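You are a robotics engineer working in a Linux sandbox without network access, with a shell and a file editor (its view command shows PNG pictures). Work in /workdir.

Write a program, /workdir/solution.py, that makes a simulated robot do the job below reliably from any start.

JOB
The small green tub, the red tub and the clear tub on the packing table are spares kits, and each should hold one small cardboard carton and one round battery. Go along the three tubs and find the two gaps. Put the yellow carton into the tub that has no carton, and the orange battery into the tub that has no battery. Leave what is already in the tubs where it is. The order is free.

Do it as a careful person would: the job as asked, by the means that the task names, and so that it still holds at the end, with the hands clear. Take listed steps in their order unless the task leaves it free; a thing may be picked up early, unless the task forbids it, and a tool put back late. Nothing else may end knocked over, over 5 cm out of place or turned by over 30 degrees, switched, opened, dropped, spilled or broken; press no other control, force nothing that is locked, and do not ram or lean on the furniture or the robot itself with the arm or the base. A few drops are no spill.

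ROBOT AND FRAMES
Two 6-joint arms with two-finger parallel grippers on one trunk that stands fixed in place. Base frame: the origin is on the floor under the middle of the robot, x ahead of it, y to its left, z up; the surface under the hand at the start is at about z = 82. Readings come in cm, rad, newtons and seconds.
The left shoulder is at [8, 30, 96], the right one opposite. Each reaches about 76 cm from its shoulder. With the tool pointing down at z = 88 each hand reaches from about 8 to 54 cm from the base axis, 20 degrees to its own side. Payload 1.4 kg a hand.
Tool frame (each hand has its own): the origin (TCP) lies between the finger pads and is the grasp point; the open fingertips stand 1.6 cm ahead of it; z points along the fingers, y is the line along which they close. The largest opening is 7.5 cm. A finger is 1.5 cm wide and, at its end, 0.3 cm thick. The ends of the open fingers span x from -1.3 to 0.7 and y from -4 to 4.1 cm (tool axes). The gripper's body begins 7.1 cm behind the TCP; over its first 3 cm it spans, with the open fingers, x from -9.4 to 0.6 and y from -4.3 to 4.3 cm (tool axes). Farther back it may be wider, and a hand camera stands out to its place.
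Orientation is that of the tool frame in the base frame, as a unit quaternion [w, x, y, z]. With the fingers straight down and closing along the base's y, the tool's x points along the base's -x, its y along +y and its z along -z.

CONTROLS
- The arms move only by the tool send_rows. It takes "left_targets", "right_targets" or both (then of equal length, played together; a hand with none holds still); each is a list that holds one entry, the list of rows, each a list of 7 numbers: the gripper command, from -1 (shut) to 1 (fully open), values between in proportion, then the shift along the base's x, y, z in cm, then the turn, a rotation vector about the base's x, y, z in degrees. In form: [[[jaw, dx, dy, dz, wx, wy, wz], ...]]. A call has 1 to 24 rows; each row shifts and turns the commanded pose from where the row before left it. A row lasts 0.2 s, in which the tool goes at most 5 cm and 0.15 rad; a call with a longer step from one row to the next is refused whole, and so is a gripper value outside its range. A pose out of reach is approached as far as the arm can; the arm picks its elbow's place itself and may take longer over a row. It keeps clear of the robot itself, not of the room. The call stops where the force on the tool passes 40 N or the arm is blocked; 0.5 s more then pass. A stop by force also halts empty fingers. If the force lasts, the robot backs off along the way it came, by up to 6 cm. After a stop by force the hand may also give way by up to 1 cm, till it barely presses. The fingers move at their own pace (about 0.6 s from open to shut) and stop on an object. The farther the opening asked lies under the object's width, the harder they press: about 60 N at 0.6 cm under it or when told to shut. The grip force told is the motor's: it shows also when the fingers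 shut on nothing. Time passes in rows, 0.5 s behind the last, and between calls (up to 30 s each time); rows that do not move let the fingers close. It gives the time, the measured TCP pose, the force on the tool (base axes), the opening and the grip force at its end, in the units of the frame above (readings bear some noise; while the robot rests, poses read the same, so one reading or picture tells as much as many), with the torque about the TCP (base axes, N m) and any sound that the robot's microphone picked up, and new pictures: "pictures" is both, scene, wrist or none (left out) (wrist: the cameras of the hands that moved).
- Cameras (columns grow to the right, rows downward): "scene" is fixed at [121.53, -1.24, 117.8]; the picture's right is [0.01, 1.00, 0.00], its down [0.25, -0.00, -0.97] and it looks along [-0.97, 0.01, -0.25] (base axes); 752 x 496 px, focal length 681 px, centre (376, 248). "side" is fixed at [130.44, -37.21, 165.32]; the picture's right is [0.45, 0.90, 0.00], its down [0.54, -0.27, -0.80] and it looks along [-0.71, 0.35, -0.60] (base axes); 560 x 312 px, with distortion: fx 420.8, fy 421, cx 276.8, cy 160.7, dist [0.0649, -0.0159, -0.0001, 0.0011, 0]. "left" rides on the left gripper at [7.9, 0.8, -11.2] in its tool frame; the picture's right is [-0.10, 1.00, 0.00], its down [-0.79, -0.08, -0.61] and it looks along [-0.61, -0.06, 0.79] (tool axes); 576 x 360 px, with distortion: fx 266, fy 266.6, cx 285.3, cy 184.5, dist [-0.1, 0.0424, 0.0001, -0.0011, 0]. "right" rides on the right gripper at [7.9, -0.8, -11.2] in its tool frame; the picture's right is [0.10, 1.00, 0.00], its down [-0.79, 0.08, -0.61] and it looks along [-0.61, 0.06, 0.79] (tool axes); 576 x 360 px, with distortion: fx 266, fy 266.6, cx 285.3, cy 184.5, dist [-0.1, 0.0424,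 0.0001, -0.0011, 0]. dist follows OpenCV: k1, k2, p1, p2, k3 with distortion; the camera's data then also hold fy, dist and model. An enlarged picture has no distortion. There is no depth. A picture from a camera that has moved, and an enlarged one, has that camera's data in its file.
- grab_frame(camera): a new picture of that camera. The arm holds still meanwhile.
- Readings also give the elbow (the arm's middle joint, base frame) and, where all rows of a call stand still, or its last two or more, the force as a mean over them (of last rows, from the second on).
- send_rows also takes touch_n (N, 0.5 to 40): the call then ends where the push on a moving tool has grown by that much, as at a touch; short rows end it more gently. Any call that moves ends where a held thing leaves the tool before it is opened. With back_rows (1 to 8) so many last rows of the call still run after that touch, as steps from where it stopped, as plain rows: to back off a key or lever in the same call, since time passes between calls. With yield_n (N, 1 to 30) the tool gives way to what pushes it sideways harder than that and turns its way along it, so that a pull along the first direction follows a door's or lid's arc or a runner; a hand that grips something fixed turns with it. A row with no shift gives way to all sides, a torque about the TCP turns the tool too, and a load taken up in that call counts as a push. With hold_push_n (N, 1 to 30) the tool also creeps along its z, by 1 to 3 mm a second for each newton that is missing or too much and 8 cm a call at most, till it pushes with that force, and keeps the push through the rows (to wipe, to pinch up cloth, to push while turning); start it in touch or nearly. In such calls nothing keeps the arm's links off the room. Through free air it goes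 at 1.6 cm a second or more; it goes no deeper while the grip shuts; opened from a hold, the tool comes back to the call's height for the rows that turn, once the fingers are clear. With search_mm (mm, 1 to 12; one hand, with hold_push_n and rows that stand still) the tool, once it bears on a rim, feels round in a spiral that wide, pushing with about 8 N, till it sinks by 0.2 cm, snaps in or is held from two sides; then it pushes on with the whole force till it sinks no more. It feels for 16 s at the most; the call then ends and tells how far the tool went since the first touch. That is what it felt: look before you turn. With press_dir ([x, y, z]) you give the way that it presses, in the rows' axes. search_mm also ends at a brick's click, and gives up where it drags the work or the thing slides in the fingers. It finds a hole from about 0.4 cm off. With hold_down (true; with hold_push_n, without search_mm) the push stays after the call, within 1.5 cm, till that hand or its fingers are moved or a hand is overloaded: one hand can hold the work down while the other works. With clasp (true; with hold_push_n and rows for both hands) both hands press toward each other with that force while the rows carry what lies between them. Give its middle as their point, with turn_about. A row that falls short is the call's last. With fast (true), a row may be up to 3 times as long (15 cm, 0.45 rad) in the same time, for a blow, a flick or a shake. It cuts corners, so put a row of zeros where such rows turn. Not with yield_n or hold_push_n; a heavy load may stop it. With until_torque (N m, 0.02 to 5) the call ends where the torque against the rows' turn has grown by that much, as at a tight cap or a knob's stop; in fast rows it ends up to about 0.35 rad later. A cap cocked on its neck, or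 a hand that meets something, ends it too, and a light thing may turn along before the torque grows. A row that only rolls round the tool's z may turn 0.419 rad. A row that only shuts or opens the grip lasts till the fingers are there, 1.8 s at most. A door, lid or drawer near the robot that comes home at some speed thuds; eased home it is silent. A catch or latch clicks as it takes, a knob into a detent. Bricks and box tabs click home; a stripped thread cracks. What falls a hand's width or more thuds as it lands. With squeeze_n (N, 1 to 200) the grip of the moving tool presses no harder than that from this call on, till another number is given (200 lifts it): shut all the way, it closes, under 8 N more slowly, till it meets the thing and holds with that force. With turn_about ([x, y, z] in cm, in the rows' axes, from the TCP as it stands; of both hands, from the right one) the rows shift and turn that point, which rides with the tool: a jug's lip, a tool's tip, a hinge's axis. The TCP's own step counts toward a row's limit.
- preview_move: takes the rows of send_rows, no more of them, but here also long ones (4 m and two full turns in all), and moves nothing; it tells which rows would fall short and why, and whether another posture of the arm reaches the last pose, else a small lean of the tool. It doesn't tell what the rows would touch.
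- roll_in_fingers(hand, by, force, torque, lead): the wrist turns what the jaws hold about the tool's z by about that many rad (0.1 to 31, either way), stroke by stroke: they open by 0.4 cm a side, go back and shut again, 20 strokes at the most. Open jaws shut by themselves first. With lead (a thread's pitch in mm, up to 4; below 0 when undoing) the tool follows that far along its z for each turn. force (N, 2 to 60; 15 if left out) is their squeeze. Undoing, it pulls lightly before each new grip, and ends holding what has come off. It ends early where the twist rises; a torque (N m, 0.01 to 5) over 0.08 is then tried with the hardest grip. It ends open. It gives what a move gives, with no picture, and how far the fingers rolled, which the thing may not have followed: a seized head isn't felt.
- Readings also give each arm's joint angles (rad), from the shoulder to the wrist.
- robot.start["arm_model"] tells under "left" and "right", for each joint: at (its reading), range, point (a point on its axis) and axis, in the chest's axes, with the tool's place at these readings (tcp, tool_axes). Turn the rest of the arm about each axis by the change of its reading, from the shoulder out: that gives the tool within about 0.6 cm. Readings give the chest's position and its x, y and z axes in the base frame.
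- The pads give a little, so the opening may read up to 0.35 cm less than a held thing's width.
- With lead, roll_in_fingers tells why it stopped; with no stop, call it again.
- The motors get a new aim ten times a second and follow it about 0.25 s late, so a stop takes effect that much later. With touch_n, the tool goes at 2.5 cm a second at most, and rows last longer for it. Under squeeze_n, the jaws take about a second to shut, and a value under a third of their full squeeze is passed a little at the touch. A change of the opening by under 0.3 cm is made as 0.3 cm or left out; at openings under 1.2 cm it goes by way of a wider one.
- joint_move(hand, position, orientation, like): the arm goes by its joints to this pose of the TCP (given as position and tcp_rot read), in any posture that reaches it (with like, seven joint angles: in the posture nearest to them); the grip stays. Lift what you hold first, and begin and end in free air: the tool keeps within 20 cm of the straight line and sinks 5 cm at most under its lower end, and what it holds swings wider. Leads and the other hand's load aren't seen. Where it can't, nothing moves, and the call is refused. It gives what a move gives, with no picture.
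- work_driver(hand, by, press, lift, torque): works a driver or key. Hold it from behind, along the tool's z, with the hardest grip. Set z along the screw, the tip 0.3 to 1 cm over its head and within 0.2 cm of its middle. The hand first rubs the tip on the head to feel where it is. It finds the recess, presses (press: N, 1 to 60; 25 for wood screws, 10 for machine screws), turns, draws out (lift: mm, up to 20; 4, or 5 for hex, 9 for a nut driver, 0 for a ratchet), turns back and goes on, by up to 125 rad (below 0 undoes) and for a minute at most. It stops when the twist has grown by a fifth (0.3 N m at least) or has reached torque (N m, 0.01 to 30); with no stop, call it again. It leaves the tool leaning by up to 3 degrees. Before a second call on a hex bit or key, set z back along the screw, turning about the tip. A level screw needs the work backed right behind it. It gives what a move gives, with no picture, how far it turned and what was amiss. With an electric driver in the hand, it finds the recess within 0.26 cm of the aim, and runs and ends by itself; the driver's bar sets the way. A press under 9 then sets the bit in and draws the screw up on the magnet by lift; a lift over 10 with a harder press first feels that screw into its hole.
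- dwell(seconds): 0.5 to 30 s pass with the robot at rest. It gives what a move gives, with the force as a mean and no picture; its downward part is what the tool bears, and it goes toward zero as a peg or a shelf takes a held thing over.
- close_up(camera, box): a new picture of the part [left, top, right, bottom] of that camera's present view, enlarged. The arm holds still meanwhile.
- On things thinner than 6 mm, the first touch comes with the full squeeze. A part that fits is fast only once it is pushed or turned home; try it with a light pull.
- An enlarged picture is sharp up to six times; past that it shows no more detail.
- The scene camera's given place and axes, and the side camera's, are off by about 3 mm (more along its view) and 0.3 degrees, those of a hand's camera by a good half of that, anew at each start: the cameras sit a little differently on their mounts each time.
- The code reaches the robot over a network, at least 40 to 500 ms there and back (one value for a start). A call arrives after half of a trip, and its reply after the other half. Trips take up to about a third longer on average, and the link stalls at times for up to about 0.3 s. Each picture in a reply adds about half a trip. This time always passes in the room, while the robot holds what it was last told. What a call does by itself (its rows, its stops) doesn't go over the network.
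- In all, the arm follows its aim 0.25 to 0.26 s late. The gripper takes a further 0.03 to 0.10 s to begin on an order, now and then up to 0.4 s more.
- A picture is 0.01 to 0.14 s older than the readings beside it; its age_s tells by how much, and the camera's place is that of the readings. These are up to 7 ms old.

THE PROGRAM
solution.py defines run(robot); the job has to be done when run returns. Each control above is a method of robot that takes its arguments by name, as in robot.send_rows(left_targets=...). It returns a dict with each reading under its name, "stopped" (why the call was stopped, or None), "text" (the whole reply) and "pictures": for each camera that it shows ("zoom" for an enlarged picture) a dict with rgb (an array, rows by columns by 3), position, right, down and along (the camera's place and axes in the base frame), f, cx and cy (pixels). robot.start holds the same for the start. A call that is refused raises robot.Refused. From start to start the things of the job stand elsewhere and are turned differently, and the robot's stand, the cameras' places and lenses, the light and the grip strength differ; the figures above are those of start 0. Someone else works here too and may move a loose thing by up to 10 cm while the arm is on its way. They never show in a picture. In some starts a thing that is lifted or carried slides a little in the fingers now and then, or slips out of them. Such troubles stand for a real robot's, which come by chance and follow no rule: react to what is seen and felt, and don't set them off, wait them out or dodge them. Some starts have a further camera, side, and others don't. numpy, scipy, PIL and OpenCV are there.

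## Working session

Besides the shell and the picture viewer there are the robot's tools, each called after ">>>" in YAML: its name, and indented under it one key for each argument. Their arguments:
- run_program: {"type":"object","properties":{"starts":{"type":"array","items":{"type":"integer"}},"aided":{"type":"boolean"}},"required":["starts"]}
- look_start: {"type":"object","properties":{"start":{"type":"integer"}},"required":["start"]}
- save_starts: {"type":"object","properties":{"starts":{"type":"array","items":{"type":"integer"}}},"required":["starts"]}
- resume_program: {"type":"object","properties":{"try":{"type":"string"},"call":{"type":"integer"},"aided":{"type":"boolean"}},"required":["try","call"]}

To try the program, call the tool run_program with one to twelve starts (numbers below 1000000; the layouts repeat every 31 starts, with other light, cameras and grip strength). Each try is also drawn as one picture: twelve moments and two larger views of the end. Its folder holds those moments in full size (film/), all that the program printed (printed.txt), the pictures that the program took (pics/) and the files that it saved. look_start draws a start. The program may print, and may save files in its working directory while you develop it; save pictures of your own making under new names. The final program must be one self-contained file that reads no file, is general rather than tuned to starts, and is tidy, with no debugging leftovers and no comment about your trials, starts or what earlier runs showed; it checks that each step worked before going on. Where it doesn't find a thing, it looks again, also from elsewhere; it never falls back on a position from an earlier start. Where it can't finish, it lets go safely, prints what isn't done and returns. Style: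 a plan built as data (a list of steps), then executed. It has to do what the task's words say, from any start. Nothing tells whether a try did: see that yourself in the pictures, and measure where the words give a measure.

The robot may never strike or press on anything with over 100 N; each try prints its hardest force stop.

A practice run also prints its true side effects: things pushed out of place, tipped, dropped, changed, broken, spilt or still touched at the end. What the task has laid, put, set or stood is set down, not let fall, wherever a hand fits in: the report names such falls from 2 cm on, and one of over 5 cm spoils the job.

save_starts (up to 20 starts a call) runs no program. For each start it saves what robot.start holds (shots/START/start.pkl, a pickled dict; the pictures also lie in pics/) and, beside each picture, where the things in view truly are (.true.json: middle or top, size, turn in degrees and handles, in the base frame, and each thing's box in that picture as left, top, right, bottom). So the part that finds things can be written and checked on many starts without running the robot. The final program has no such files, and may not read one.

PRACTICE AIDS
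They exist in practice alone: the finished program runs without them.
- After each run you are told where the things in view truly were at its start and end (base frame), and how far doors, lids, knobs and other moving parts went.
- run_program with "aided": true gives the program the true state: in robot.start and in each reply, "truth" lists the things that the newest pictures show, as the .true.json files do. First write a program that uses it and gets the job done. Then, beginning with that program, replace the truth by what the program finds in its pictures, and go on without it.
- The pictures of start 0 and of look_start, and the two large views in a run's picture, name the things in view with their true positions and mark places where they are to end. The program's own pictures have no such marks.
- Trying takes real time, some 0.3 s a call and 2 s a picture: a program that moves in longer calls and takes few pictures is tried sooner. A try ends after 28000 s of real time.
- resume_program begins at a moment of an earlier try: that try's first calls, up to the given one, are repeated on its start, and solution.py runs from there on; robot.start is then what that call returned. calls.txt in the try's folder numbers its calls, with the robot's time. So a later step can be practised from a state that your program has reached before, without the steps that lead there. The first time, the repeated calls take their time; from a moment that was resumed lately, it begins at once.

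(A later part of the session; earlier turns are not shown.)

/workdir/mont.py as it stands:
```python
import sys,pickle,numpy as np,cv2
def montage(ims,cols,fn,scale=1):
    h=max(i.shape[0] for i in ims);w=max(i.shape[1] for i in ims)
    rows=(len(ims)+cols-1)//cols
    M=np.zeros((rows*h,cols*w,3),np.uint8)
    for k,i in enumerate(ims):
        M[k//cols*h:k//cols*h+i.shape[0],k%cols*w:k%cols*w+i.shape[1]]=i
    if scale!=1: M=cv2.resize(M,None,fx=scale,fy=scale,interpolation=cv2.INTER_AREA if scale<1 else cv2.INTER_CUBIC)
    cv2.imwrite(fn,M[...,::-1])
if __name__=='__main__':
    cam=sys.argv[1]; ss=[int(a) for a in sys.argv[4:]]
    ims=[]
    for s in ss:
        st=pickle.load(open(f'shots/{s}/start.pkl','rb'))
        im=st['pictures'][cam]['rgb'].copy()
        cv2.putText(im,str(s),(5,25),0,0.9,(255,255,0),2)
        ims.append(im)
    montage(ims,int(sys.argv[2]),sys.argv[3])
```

View /workdir/v/a.png

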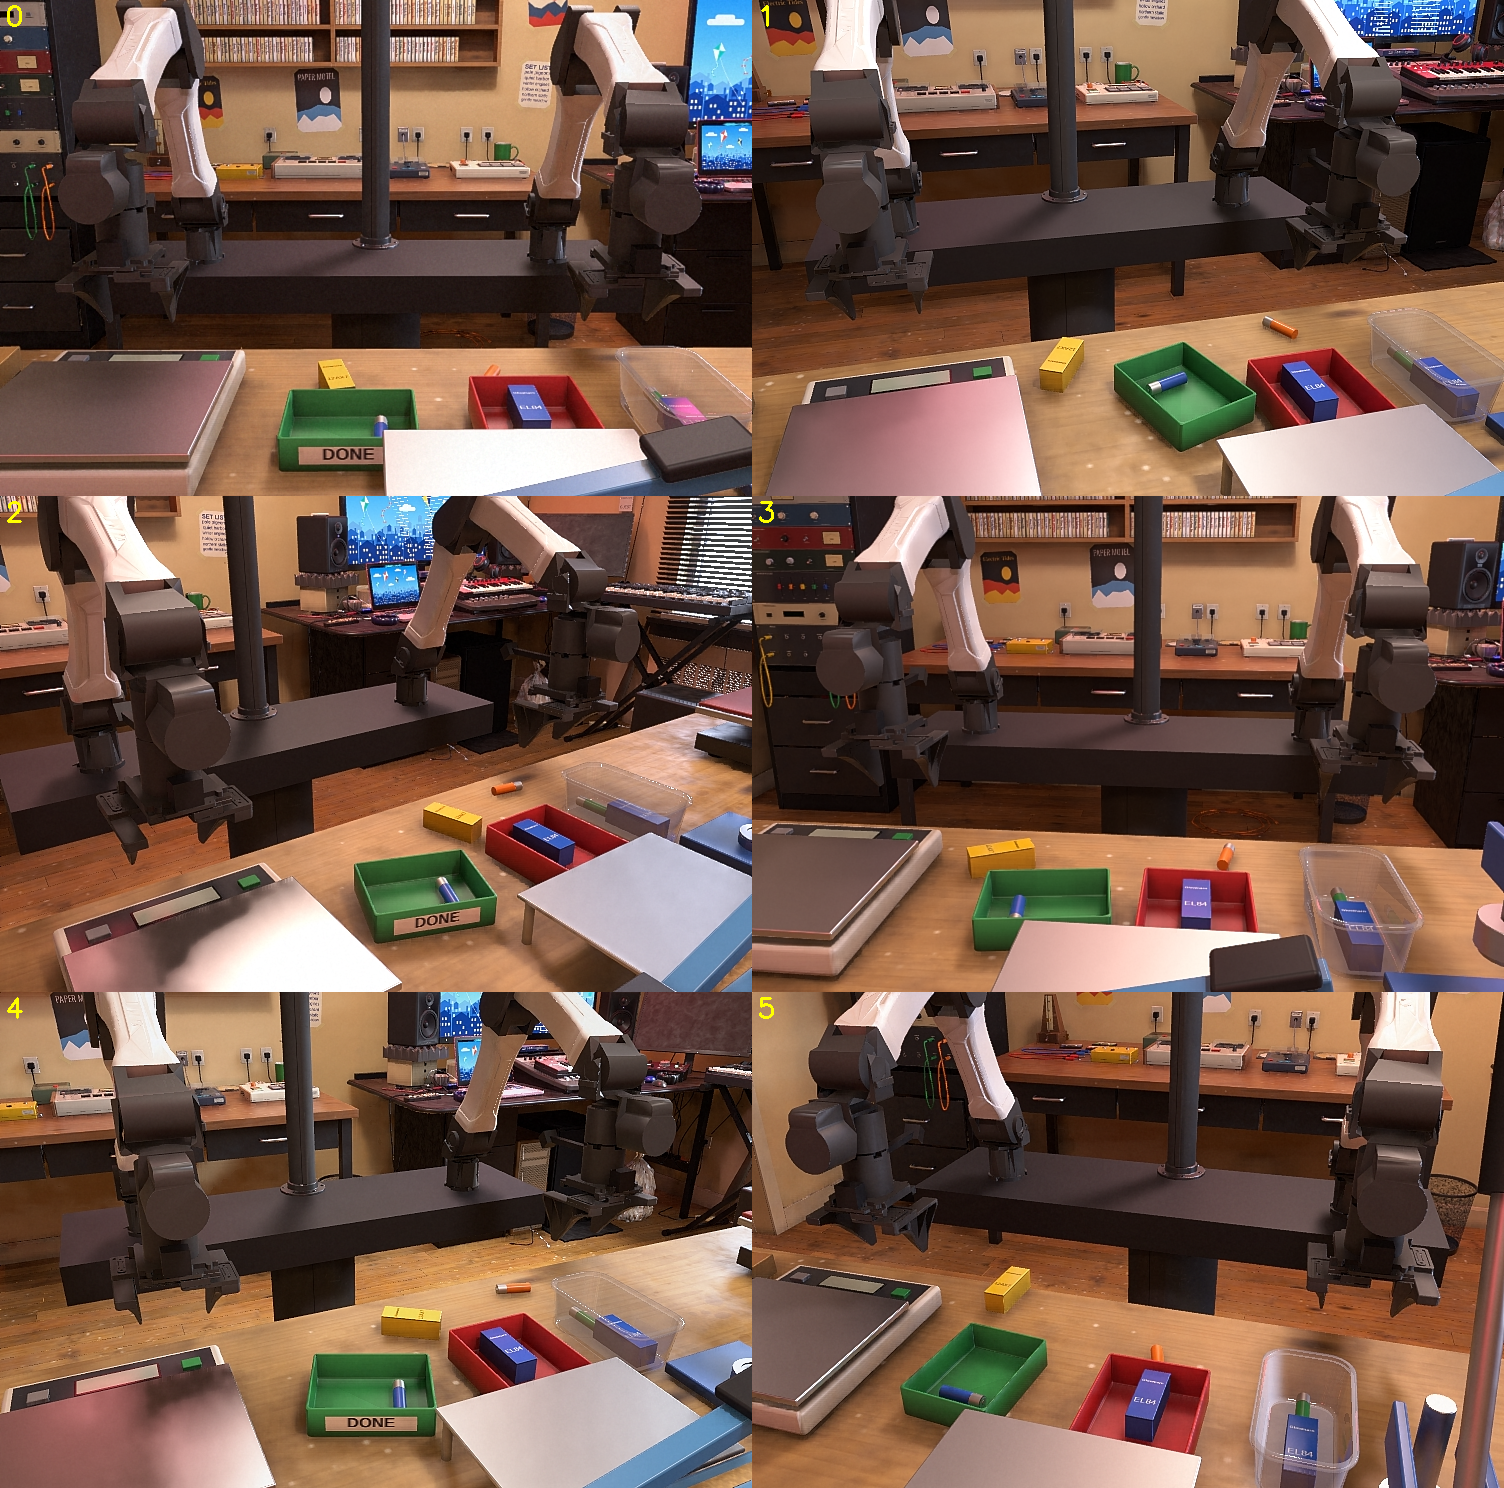

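View /workdir/v/b.png

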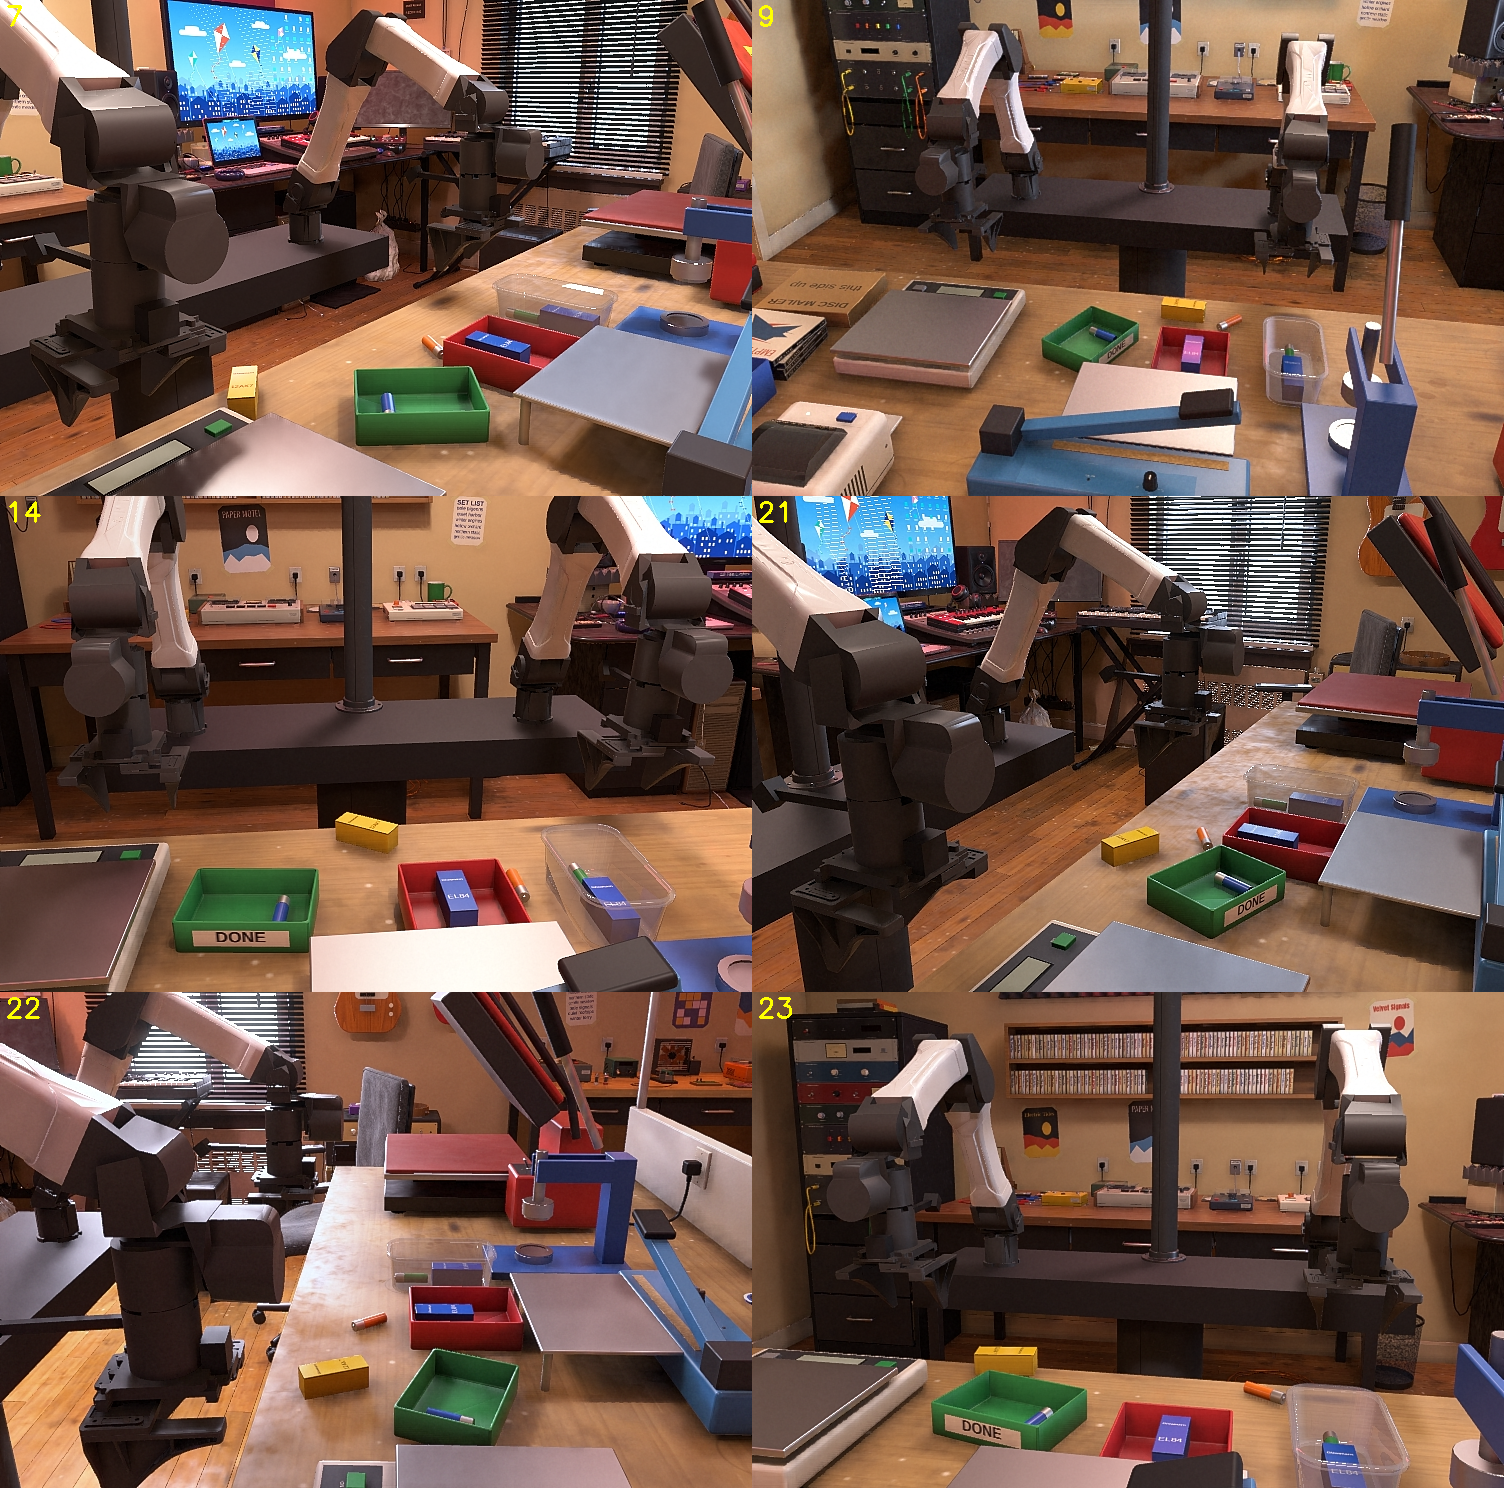

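View /workdir/v/c.png

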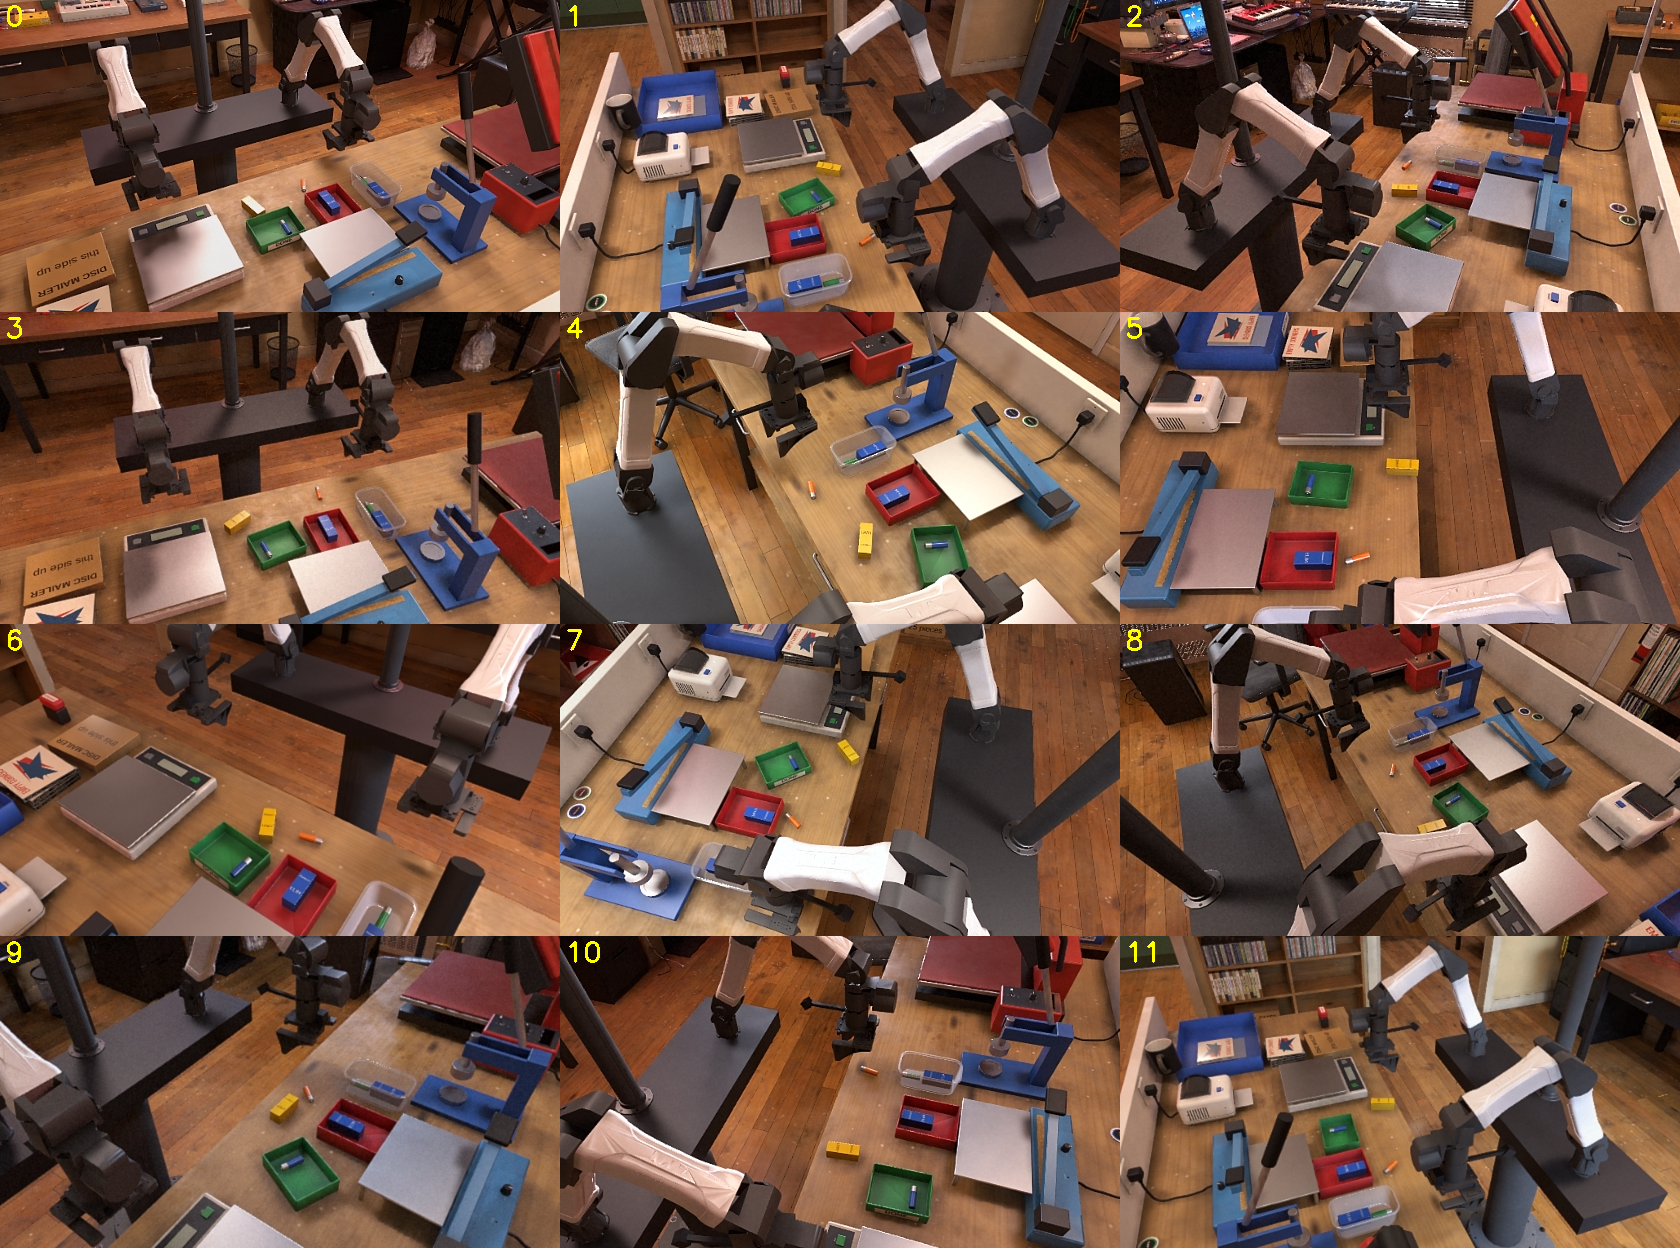

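```bash
cd /workdir; cat > solution.py <<'E'
import numpy as np, pickle, os, time
from scipy.spatial.transform import Rotation as Ro
def run(robot):
    print(os.getcwd(), os.path.exists('/workdir/mont.py'))
    log=[]
    def rows(h,jaw,d,w,n,**k):
        r=robot.send_rows(**{h+'_targets':[[[jaw]+list(np.array(d)/n)+list(np.array(w)/n)]*n]},**k)
        print(h,jaw,d,w,n,'->',r['stopped'],r['clock'],r[h+'_position'],r[h+'_tcp_rot'],r[h+'_ft_force'],r[h+'_opening'],r[h+'_joint angles'])
        log.append(r); return r
    r=rows('right',1,[0,0,0],[0,0,0],1)
    print(r['text']); print(r.keys())
    r=rows('right',1,[0,0,0],[0,0,0],1)
    r=rows('right',1,[0,10,10],[0,0,0],6)
    r=rows('right',1,[0,0,0],[0,0,0],2)
    r=robot.close_up(camera='scene',box=[0,80,360,320]); log.append(r); print(r['text'], {k:v for k,v in r['pictures']['zoom'].items() if k!='rgb'}, r['pictures']['zoom']['rgb'].shape)
    r=rows('right',-1,[0,0,0],[0,0,0],5)
    r=robot.close_up(camera='scene',box=[0,80,360,320]); log.append(r)
    r=robot.grab_frame(camera='right'); log.append(r)
    r=rows('right',1,[0,0,0],[0,0,90],12)
    r=robot.close_up(camera='scene',box=[0,80,360,320]); log.append(r)
    r=robot.grab_frame(camera='right'); log.append(r)
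    r=rows('right',-1,[0,0,0],[0,0,0],5)
    r=robot.close_up(camera='scene',box=[0,80,360,320]); log.append(r)
    r=rows('right',1,[0,0,0],[0,0,-90],12)
    p=robot.preview_move(right_targets=[[[1,25,15,-10,0,0,0]]]); print(p)
    p=robot.preview_move(right_targets=[[[1,20,15,-10,0,-45,0]]]); print(p)
    r=rows('right',1,[10,5,0],[0,-30,0],8,pictures='wrist')
    r=robot.close_up(camera='right',box=[0,0,576,360]); log.append(r);print({k:v for k,v in r['pictures']['zoom'].items() if k!='rgb'}, r['pictures']['zoom']['rgb'].shape)
    r=robot.close_up(camera='right',box=[200,80,400,200]); log.append(r);print({k:v for k,v in r['pictures']['zoom'].items() if k!='rgb'}, r['pictures']['zoom']['rgb'].shape)
    print(r.get('truth'))
    pickle.dump(log,open('log.pkl','wb'))
E
```

```text
(no output)
```

>>> run_program:
  starts: [0]
  aided: true

```text
start 0: the program ran to its end; ended at 20 s after 19 calls; force stops 0; side effects: none; picture: runs/003_start0/film.png
truly, at the start (base frame, cm): valve carton middle [50.7, -4.9, 83.4], turned 104.0 degrees; finished badge tub middle [61.0, -3.0, 83.7], turned 90.0 degrees; rechargeable cell middle [47.7, 12.9, 82.7], turned -116.0 degrees; weak valve tub middle [61.0, 15.0, 84.0], turned 90.0 degrees; postal scale tare button middle [48.7, -34.5, 85.6], slid to -0.0 (shut 0.0, open 0.2); postal scale on button middle [48.7, -19.5, 85.6], slid to -0.0 (shut 0.0, open 0.2); rechargeable cell middle [54.6, 30.0, 83.1], turned 90.0 degrees; postal scale middle [58.0, -27.0, 83.7], turned -90.0 degrees; food box middle [59.0, 30.0, 85.0], turned -180.0 degrees; scale pan middle [61.5, -27.0, 86.6], slid to -0.0 (shut -0.2, open 0.8); valve carton middle [61.5, 30.0, 83.8], turned 90.0 degrees; valve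 carton middle [58.5, 15.0, 83.8], turned 90.0 degrees; packed mailer middle [51.0, -52.0, 83.5], turned -86.0 degrees; stationery drawer middle [57.2, -48.7, 69.8], slid to 0.0 (shut 0.0, open 33.6); mailer drawer middle [57.2, 10.0, 69.8], slid to 0.0 (shut 0.0, open 33.6); cd case middle [67.5, -52.0, 85.6], turned -93.0 degrees
truly, at the end (base frame, cm): valve carton middle [50.7, -4.9, 83.4], turned 104.0 degrees; finished badge tub middle [61.0, -3.0, 83.7], turned 90.0 degrees; rechargeable cell middle [47.7, 12.9, 82.7], turned -116.0 degrees; weak valve tub middle [61.0, 15.0, 84.0], turned 90.0 degrees; postal scale on button middle [48.7, -19.5, 85.6], slid to -0.0 (shut 0.0, open 0.2); rechargeable cell middle [54.6, 30.0, 83.1], turned 90.0 degrees; food box middle [59.0, 30.0, 85.0], turned -180.0 degrees; postal scale middle [58.0, -27.0, 83.7], turned -90.0 degrees; scale pan middle [61.5, -27.0, 86.6], slid to -0.0 (shut -0.2, open 0.8); valve carton middle [61.5, 30.0, 83.8], turned 90.0 degrees; postal scale tare button middle [48.7, -34.5, 85.6], slid to -0.0 (shut 0.0, open 0.2); rechargeable cell middle [61.0, 0.0, 83.1], turned 90.0 degrees; valve carton middle [58.5, 15.0, 83.8], turned 90.0 degrees; mailer drawer middle [57.2, 10.0, 69.8], slid to 0.0 (shut 0.0, open 33.6); upper die middle [74.5, 37.0, 93.9], slid to 5.5 (shut -0.2, open 5.7); packed mailer middle [51.0, -52.0, 83.5], turned -86.0 degrees
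truly, parts that move: postal scale tare button slides from 0 (shut) to 2 (open) mm: -0 at the start, -0 to -0 on the way, -0 at the end; postal scale on button slides from 0 (shut) to 2 (open) mm: -0 at the start, -0 to -0 on the way, -0 at the end; scale pan slides from -2 (shut) to 8 (open) mm: -0 at the start, -0 to -0 on the way, -0 at the end; stationery drawer slides from 0 (shut) to 336 (open) mm: 0 at the start, 0 to 0 on the way, 0 at the end; mailer drawer slides from 0 (shut) to 336 (open) mm: 0 at the start, 0 to 0 on the way, 0 at the end; upper die slides from -2 (shut) to 57 (open) mm: 55 at the start, 55 to 55 on the way, 55 at the end
-0.0924,  0.994 , -0.0579]), 'down': array([0.3846, 0.0893, 0.9188]), 'along': array([ 0.9184,  0.0626, -0.3906]), 'f': 744.4, 'cx': 244.1, 'cy': 307.7, 'age_s': 0.013} (358, 576, 3)
[{'name': 'valve carton', 'centre': [50.7, -4.9, 83.4], 'size': [2.8, 7.5, 2.8], 'yaw': 104.0, 'tilt': 0, 'foot_top_z': [82.0, 84.8]}, {'name': 'finished badge tub', 'centre': [61.0, -3.0, 83.7], 'size': [13.0, 10.0, 3.5], 'yaw': 90.0, 'tilt': 0, 'foot_top_z': [82.0, 85.5]}, {'name': 'rechargeable cell', 'centre': [47.7, 12.9, 82.7], 'size': [1.4, 5.0, 1.4], 'yaw': -116.0, 'tilt': 0, 'foot_top_z': [82.0, 83.4]}, {'name': 'weak valve tub', 'centre': [61.0, 15.0, 84.0], 'size': [11.0, 14.0, 4.0], 'yaw': 90.0, 'tilt': 0, 'foot_top_z': [82.0, 86.0]}, {'name': 'postal scale on button', 'centre': [48.7, -19.5, 85.6], 'handles': [[48.7, -19.5, 85.9]], 'moves': 'slides', 'axis': [0.0, 0.0, -1.0], 'now': -0.0, 'shut_open': [0.0, 0.2]}, {'name': 'rechargeable cell', 'centre': [54.6, 30.0, 83.1], 'size': [1.4, 5.0, 1.4], 'yaw': 90.0, 'tilt': 0, 'foot_top_z': [82.4, 83.8]}, {'name': 'food box', 'centre': [59.0, 30.0, 85.0], 'size': [16.2, 9.0, 6.1], 'yaw':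 -180.0, 'tilt': 0, 'foot_top_z': [82.0, 88.1]}, {'name': 'postal scale', 'centre': [58.0, -27.0, 83.7], 'size': [22.0, 26.0, 3.4], 'yaw': -90.0, 'tilt': 0, 'foot_top_z': [82.0, 85.4]}, {'name': 'scale pan', 'centre': [61.5, -27.0, 86.6], 'moves': 'slides', 'axis': [0.0, 0.0, -1.0], 'now': -0.0, 'shut_open': [-0.2, 0.8]}, {'name': 'valve carton', 'centre': [61.5, 30.0, 83.8], 'size': [2.8, 7.5, 2.8], 'yaw': 90.0, 'tilt': 0, 'foot_top_z': [82.4, 85.2]}, {'name': 'postal scale tare button', 'centre': [48.7, -34.5, 85.6], 'handles': [[48.7, -34.5, 85.9]], 'moves': 'slides', 'axis': [0.0, 0.0, -1.0], 'now': -0.0, 'shut_open': [0.0, 0.2]}, {'name': 'rechargeable cell', 'centre': [61.0, 0.0, 83.1], 'size': [1.4, 5.0, 1.4], 'yaw': 90.0, 'tilt': 0, 'foot_top_z': [82.4, 83.8]}, {'name': 'valve carton', 'centre': [58.5, 15.0, 83.8], 'size': [2.8, 7.5, 2.8], 'yaw': 90.0, 'tilt': 0, 'foot_top_z': [82.4, 85.2]}, {'name': 'mailer drawer', 'centre': [57.2, 10.0, 69.8], 'handles': [[37.2, 10.0, 72.6]], 'moves': 'slides', 'axis': [-1.0, 0.0, 0.0], 'now': 0.0, 'shut_open': [0.0, 33.6]}, {'name': 'upper die', 'centre': [74.5, 37.0, 93.9], 'moves': 'slides', 'axis': [0.0, 0.0, 1.0], 'now': 5.5, 'shut_open': [-0.2, 5.7]}, {'name': 'packed mailer', 'centre': [51.0, -52.0, 83.5], 'size': [17.0, 15.0, 3.0], 'yaw': -86.0, 'tilt': 0, 'foot_top_z': [82.0, 85.0]}]
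```

```bash
cd /workdir; ls runs/003_start0 runs/003_start0/*/; cut -c1-900 runs/003_start0/printed.txt | head -60; cat runs/003_start0/calls.txt | cut -c1-200
```

```text
runs/003_start0:
calls.txt
film
film.png
log.pkl
pics
printed.txt
solution.py

runs/003_start0/film/:
00_0s.png
01_0s.png
02_7s.png
03_7s.png
04_7s.png
05_13s.png
06_13s.png
07_19s.png
08_19s.png
09_19s.png
10_20s.png
11_20s.png

runs/003_start0/pics/:
000_left.json
000_left.png
000_right.json
000_right.png
000_scene.json
000_scene.png
000_side.json
000_side.png
005_zoom.json
005_zoom.png
008_zoom.json
008_zoom.png
009_right.json
009_right.png
011_zoom.json
011_zoom.png
012_right.json
012_right.png
015_zoom.json
015_zoom.png
019_right.json
019_right.png
021_zoom.json
021_zoom.png
022_zoom.json
022_zoom.png
/workdir/runs/003_start0 True
right 1 [0, 0, 0] [0, 0, 0] 1 -> None 0.8 [39.74, -30.01, 88.46] [0.0, -0.004, 1.0, -0.003] [0.9, 0.3, 0.3] 7.49 [0.003, 0.468, 0.0, 1.628, 1.045, 1.578, -0.005]
clock: 0.8
left_position: [39.9, 29.95, 88.47]
left_tcp_rot: [0.003, 0.005, 1.0, 0.003]
left_ft_force: [0.1, 1.0, -0.6]
left_mean force: [-0.21, -0.08, 0.38]
left_wrist_torque: [0.05, 0.0, -0.01]
left_opening: 7.49
left_gripper_force: 0.0
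left_joint angles: [0.005, 0.468, 0.0, 1.625, 1.042, 1.578, -0.003]
left_elbow: [19.91, 29.9, 119.62]
right_position: [39.74, -30.01, 88.46]
right_tcp_rot: [0.0, -0.004, 1.0, -0.003]
right_ft_force: [0.9, 0.3, 0.3]
right_mean force: [-0.23, 0.13, -0.02]
right_wrist_torque: [-0.02, -0.02, -0.02]
right_opening: 7.49
right_gripper_force: 0.0
right_joint angles: [0.003, 0.468, 0.0, 1.628, 1.045, 1.578, -0.005]
right_elbow: [19.91, -29.89, 119.6]
right joints allow a turn about the tool's z of: [2.094, -2.094]
chest position: [0.0, 0.01, 95.99]
chest axes: [[1.0, 0.0, 0.0], [0.0, 1.0, 0.0], [0.0, 0.0, 1.0]]
dict_keys(['stopped', 'text', 'clock', 'left_position', 'left_tcp_rot', 'left_ft_force', 'left_mean force', 'left_wrist_torque', 'left_opening', 'left_gripper_force', 'left_joint angles', 'left_elbow', 'right_position', 'right_tcp_rot', 'right_ft_force', 'right_mean force', 'right_wrist_torque', 'right_opening', 'right_gripper_force', 'right_joint angles', 'right_elbow', "right joints allow a turn about the tool's z of", 'chest position', 'chest axes', 'truth', 'pictures'])
right 1 [0, 0, 0] [0, 0, 0] 1 -> None 1.7 [39.74, -30.01, 88.46] [0.0, -0.004, 1.0, -0.003] [0.2, 0.3, -1.2] 7.49 [0.003, 0.468, 0.0, 1.628, 1.045, 1.578, -0.005]
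right 1 [0, 10, 10] [0, 0, 0] 6 -> None 3.6 [39.55, -20.06, 98.7] [0.004, -0.004, 1.0, -0.001] [-7.3, -3.5, -4.3] 7.49 [0.258, 0.475, 0.0, 1.206, 1.454, 1.574, 0.25]
right 1 [0, 0, 0] [0, 0, 0] 2 -> None 4.7 [39.56, -20.05, 98.7] [0.004, -0.004, 1.0, -0.001] [-4.8, -2.7, -2.4] 7.49 [0.258, 0.475, 0.0, 1.206, 1.454, 1.574, 0.25]
2.07 times; it has an f, cx and cy of its own {'position': array([121.53,  -1.24, 117.8 ]), 'right': array([0.0137, 0.9999, 0.    ]), 'down': array([ 0.2539, -0.0035, -0.9672]), 'along': array([-0.9671,  0.0132, -0.2539]), 'f': 1408.2, 'cx': 777.1, 'cy': 347.2, 'age_s': 0.022} (496, 752, 3)
right -1 [0, 0, 0] [0, 0, 0] 5 -> None 7.1 [39.68, -20.03, 98.65] [0.004, -0.005, 1.0, -0.001] [0.6, 0.4, 0.5] 0.0 [0.26, 0.482, 0.0, 1.199, 1.456, 1.574, 0.25]
right 1 [0, 0, 0] [0, 0, 90] 12 -> None 10.8 [39.87, -20.08, 98.18] [-0.001, -0.707, 0.707, -0.001] [5.2, 2.6, 2.4] 7.49 [0.4, 0.372, 0.0, 1.375, 1.395, 1.573, -1.169]
right -1 [0, 0, 0] [0, 0, 0] 5 -> None 13.4 [39.84, -20.04, 98.22] [0.001, 0.708, -0.706, 0.002] [3.2, 0.4, 1.0] 0.0 [0.403, 0.37, 0.0, 1.375, 1.395, 1.574, -1.171]
right 1 [0, 0, 0] [0, 0, -90] 12 -> None 16.7 [39.71, -20.0, 98.59] [0.002, -0.01, 1.0, -0.003] [0.0, 1.0, 0.1] 7.49 [0.262, 0.489, 0.0, 1.192, 1.461, 1.576, 0.243]
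{'stopped': None, 'text': 'right hand would fall short: row 1 (row 1: joint 4 at its end (1 is at the shoulder); short by 25.3 cm and 0.0 rad; no clear posture reaches the last pose from here)', 'right hand would fall short': 'row 1 (row 1: joint 4 at its end (1 is at the shoulder); short by 25.3 cm and 0.0 rad; no clear posture reaches the last pose from here)', 'truth': [{'name': 'valve carton', 'centre': [50.7, -4.9, 83.4], 'size': [2.8, 7.5, 2.8], 'yaw': 104.0, 'tilt': 0, 'foot_top_z': [82.0, 84.8]}, {'name': 'finished badge tub', 'centre': [61.0, -3.0, 83.7], 'size': [13.0, 10.0, 3.5], 'yaw': 90.0, 'tilt': 0, 'foot_top_z': [82.0, 85.5]}, {'name': 'rechargeable cell', 'centre': [47.7, 12.9, 82.7], 'size': [1.4, 5.0, 1.4], 'yaw': -116.0, 'tilt': 0, 'foot_top_z': [82.0, 83.4]}, {'name': 'weak valve tub', 'centre': [61.0, 15.0, 84.0], 'size': [11.0, 14.0, 4.0], 'yaw': 90.0, 'tilt': 0, '
{'stopped': None, 'text': 'every row is in reach', 'every row is in reach': '', 'truth': [{'name': 'valve carton', 'centre': [50.7, -4.9, 83.4], 'size': [2.8, 7.5, 2.8], 'yaw': 104.0, 'tilt': 0, 'foot_top_z': [82.0, 84.8]}, {'name': 'finished badge tub', 'centre': [61.0, -3.0, 83.7], 'size': [13.0, 10.0, 3.5], 'yaw': 90.0, 'tilt': 0, 'foot_top_z': [82.0, 85.5]}, {'name': 'rechargeable cell', 'centre': [47.7, 12.9, 82.7], 'size': [1.4, 5.0, 1.4], 'yaw': -116.0, 'tilt': 0, 'foot_top_z': [82.0, 83.4]}, {'name': 'weak valve tub', 'centre': [61.0, 15.0, 84.0], 'size': [11.0, 14.0, 4.0], 'yaw': 90.0, 'tilt': 0, 'foot_top_z': [82.0, 86.0]}, {'name': 'rechargeable cell', 'centre': [54.6, 30.0, 83.1], 'size': [1.4, 5.0, 1.4], 'yaw': 90.0, 'tilt': 0, 'foot_top_z': [82.4, 83.8]}, {'name': 'postal scale on button', 'centre': [48.7, -19.5, 85.6], 'handles': [[48.7, -19.5, 85.9]], 'moves': 'slides', '
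right 1 [10, 5, 0] [0, -30, 0] 8 -> None 19.4 [49.71, -15.12, 98.19] [0.254, -0.005, 0.967, -0.005] [4.4, 1.1, 1.7] 7.49 [0.365, 0.452, 0.0, 1.292, 0.915, 1.752, 0.309]
{'position': array([ 37.28, -15.95, 104.1 ]), 'right': array([-0.0923,  0.994 , -0.058 ]), 'down': array([0.3846, 0.0893, 0.9188]), 'along': array([ 0.9184,  0.0625, -0.3906]), 'f': 250.5, 'cx': 284.2, 'cy': 183.4, 'age_s': 0.025} (358, 576, 3)
{'position': array([ 37.28, -15.95, 104.1 ]), 'right': array([-0.0924,  0.994 , -0.0579]), 'down': array([0.3846, 0.0893, 0.9188]), 'along': array([ 0.9184,  0.0626, -0.3906]), 'f': 744.4, 'cx': 244.1, 'cy': 307.7, 'age_s': 0.013} (358, 576, 3)
[{'name': 'valve carton', 'centre': [50.7, -4.9, 83.4], 'size': [2.8, 7.5, 2.8], 'yaw': 104.0, 'tilt': 0, 'foot_top_z': [82.0, 84.8]}, {'name': 'finished badge tub', 'centre': [61.0, -3.0, 83.7], 'size': [13.0, 10.0, 3.5], 'yaw': 90.0, 'tilt': 0, 'foot_top_z': [82.0, 85.5]}, {'name': 'rechargeable cell', 'centre': [47.7, 12.9, 82.7], 'size': [1.4, 5.0, 1.4], 'yaw': -116.0, 'tilt': 0, 'foot_top_z': [82.0, 83.4]}, {'name': 'weak valve tub', 'centre': [61.0, 15.0, 84.0], 'size': [11.0, 14.0, 4.0], 'yaw': 90.0, 'tilt': 0, 'foot_top_z': [82.0, 86.0]}, {'name': 'postal scale on button', 'centre': [48.7, -19.5, 85.6], 'handles': [[48.7, -19.5, 85.9]], 'moves': 'slides', 'axis': [0.0, 0.0, -1.0], 'now': -0.0, 'shut_open': [0.0, 0.2]}, {'name': 'rechargeable cell', 'centre': [54.6, 30.0, 83.1], 'size': [1.4, 5.0, 1.4], 'yaw': 90.0, 'tilt': 0, 'foot_top_z': [82.4, 83.8]}, {'name': 'food box', 'cen
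1 0.8 s send_rows
2 1.7 s send_rows
3 3.6 s send_rows
4 4.7 s send_rows
5 4.9 s close_up
6 7.1 s send_rows
7 7.3 s close_up
8 7.6 s grab_frame
9 10.8 s send_rows
10 10.9 s close_up
11 11.2 s grab_frame
12 13.4 s send_rows
13 13.6 s close_up
14 16.7 s send_rows
15 16.9 s preview_move
16 17.1 s preview_move
17 19.4 s send_rows
18 19.6 s close_up
19 19.9 s close_up
```

```bash
cd /workdir; cat > m2.py <<'E'
import sys,cv2
from mont import montage
fn=sys.argv[1];cols=int(sys.argv[2]);sc=float(sys.argv[3])
ims=[]
for f in sys.argv[4:]:
    im=cv2.imread(f)[...,::-1].copy()
    cv2.putText(im,f.split('/')[-1][:-4],(5,20),0,0.6,(255,255,0),2)
    ims.append(im)
montage(ims,cols,fn,sc)
E
p=runs/003_start0/pics; python3 - <<'E'
import cv2,numpy as np
from mont import montage
p='/workdir/runs/003_start0/pics/'
ims=[(255*(cv2.imread(p+f+'_zoom.png')[...,::-1]/255.)**0.6).astype(np.uint8) for f in ['005','008','011','015']]
montage(ims,2,'/workdir/v/a.png')
E
python3 m2.py v/b.png 2 1 $p/009_right.png $p/012_right.png $p/019_right.png $p/022_zoom.png
```

```text
(no output)
```

View /workdir/v/a.png

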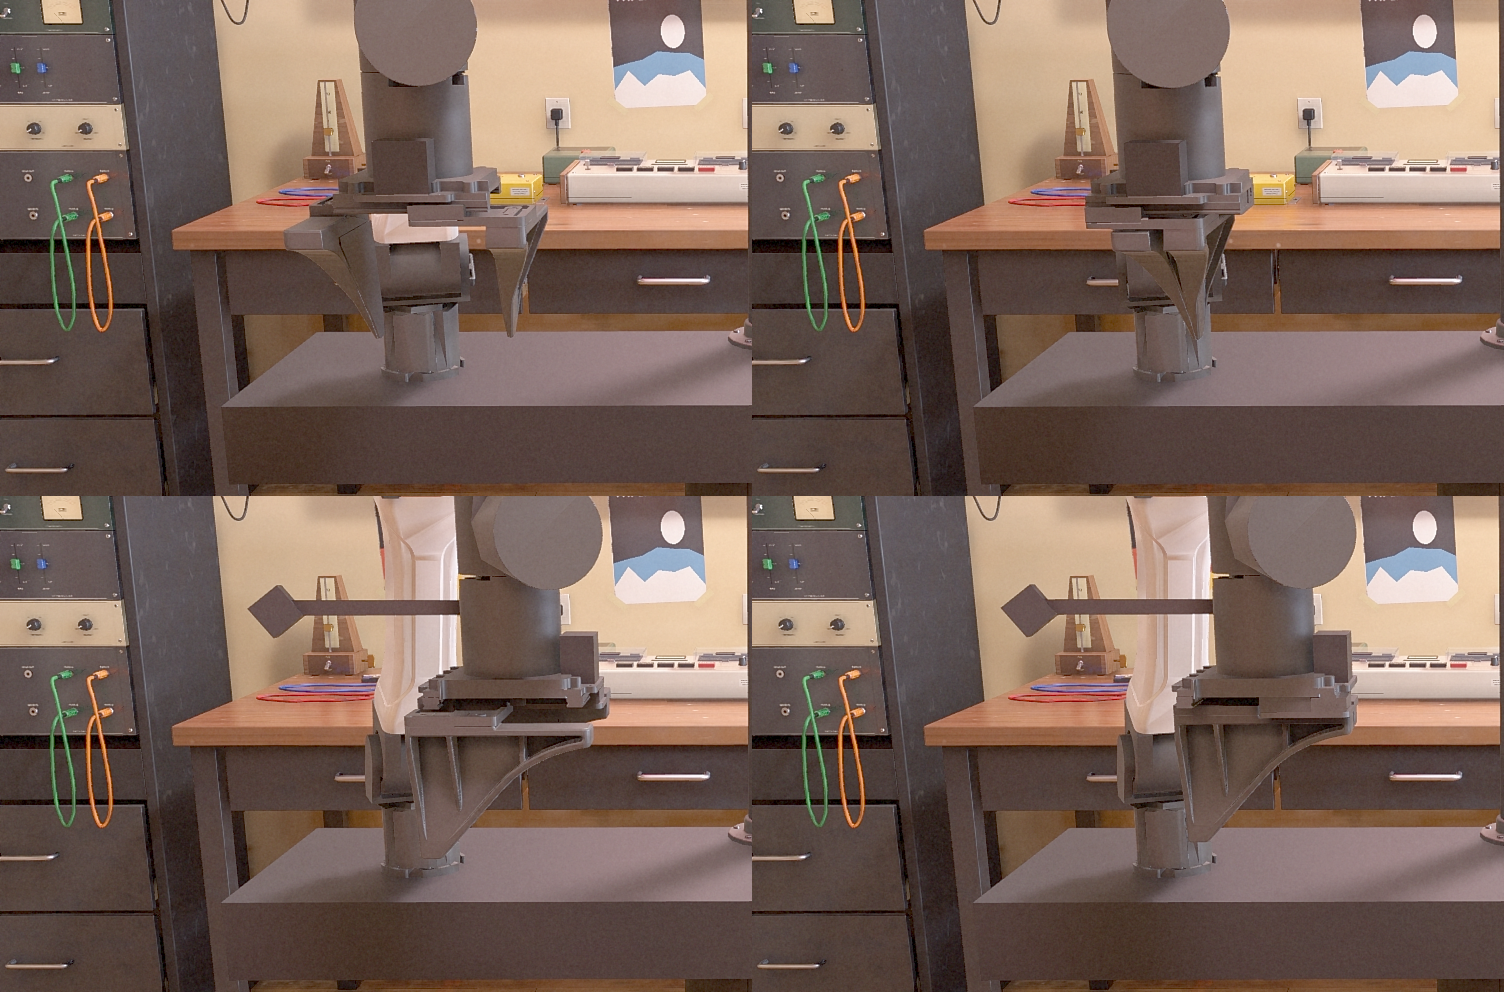

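View /workdir/v/b.png

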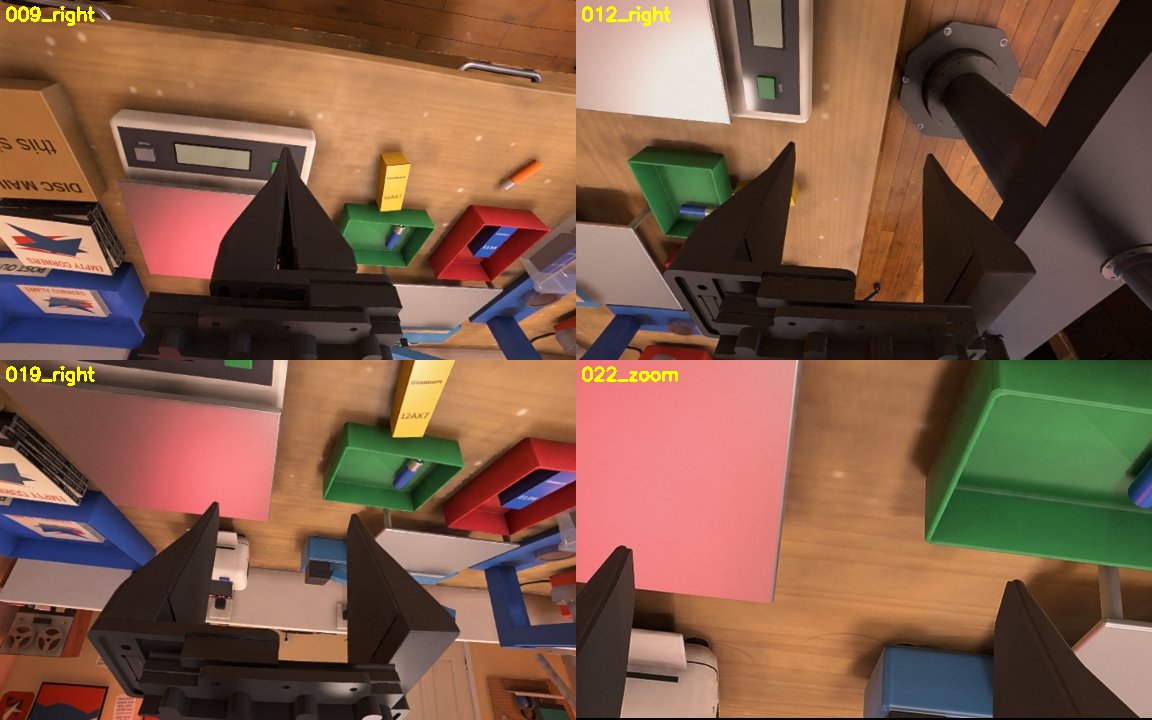

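```bash
cd /workdir; cat > g.py <<'E'
import pickle,numpy as np,cv2
from scipy.spatial.transform import Rotation as Ro
from mont import montage
log=pickle.load(open('runs/003_start0/log.pkl','rb'))
zs=[(i,r) for i,r in enumerate(log) if 'zoom' in r.get('pictures',{})][:4]
ims=[]
for n,(i,r) in enumerate(zs):
    rr=[q for q in log[:i+1] if 'right_position' in q][-1]
    p=r['pictures']['zoom']; q=rr['right_tcp_rot']; R=Ro.from_quat([*q[1:],q[0]]).as_matrix(); t=np.array(rr['right_position'])
    S=2.0
    def pr(X):
        d=t+R@np.array(X,float)-p['position']; z=d@p['along']
        return (int(S*(p['f']*(d@p['right'])/z+p['cx']-200)),int(S*(p['f']*(d@p['down'])/z+p['cy'])))
    im=(255*(p['rgb']/255.)**0.55).astype(np.uint8)[:400,200:650]
    im=cv2.resize(im,None,fx=S,fy=S,interpolation=cv2.INTER_CUBIC)
    for a in range(-10,11,2):
        P=(lambda a,z:(0,a,z)) if n<2 else (lambda a,z:(a,0,z))
        cv2.line(im,pr(P(a,2)),pr(P(a,-16)),(0,255,255) if a else (255,0,0),1); cv2.putText(im,str(a),pr(P(a,2.6)),0,.5,(0,255,0),1)
    for z in range(-16,3,2):
        cv2.line(im,pr(P(-10,z)),pr(P(10,z)),(0,255,255) if z else (255,0,0),1); cv2.putText(im,str(z),pr(P(10,z)),0,.5,(0,255,0),1)
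    ims.append(im)
montage([ims[0],ims[1],ims[3]],2,'v/a.png',0.9)
E
python3 g.py
```

```text
(no output)
```

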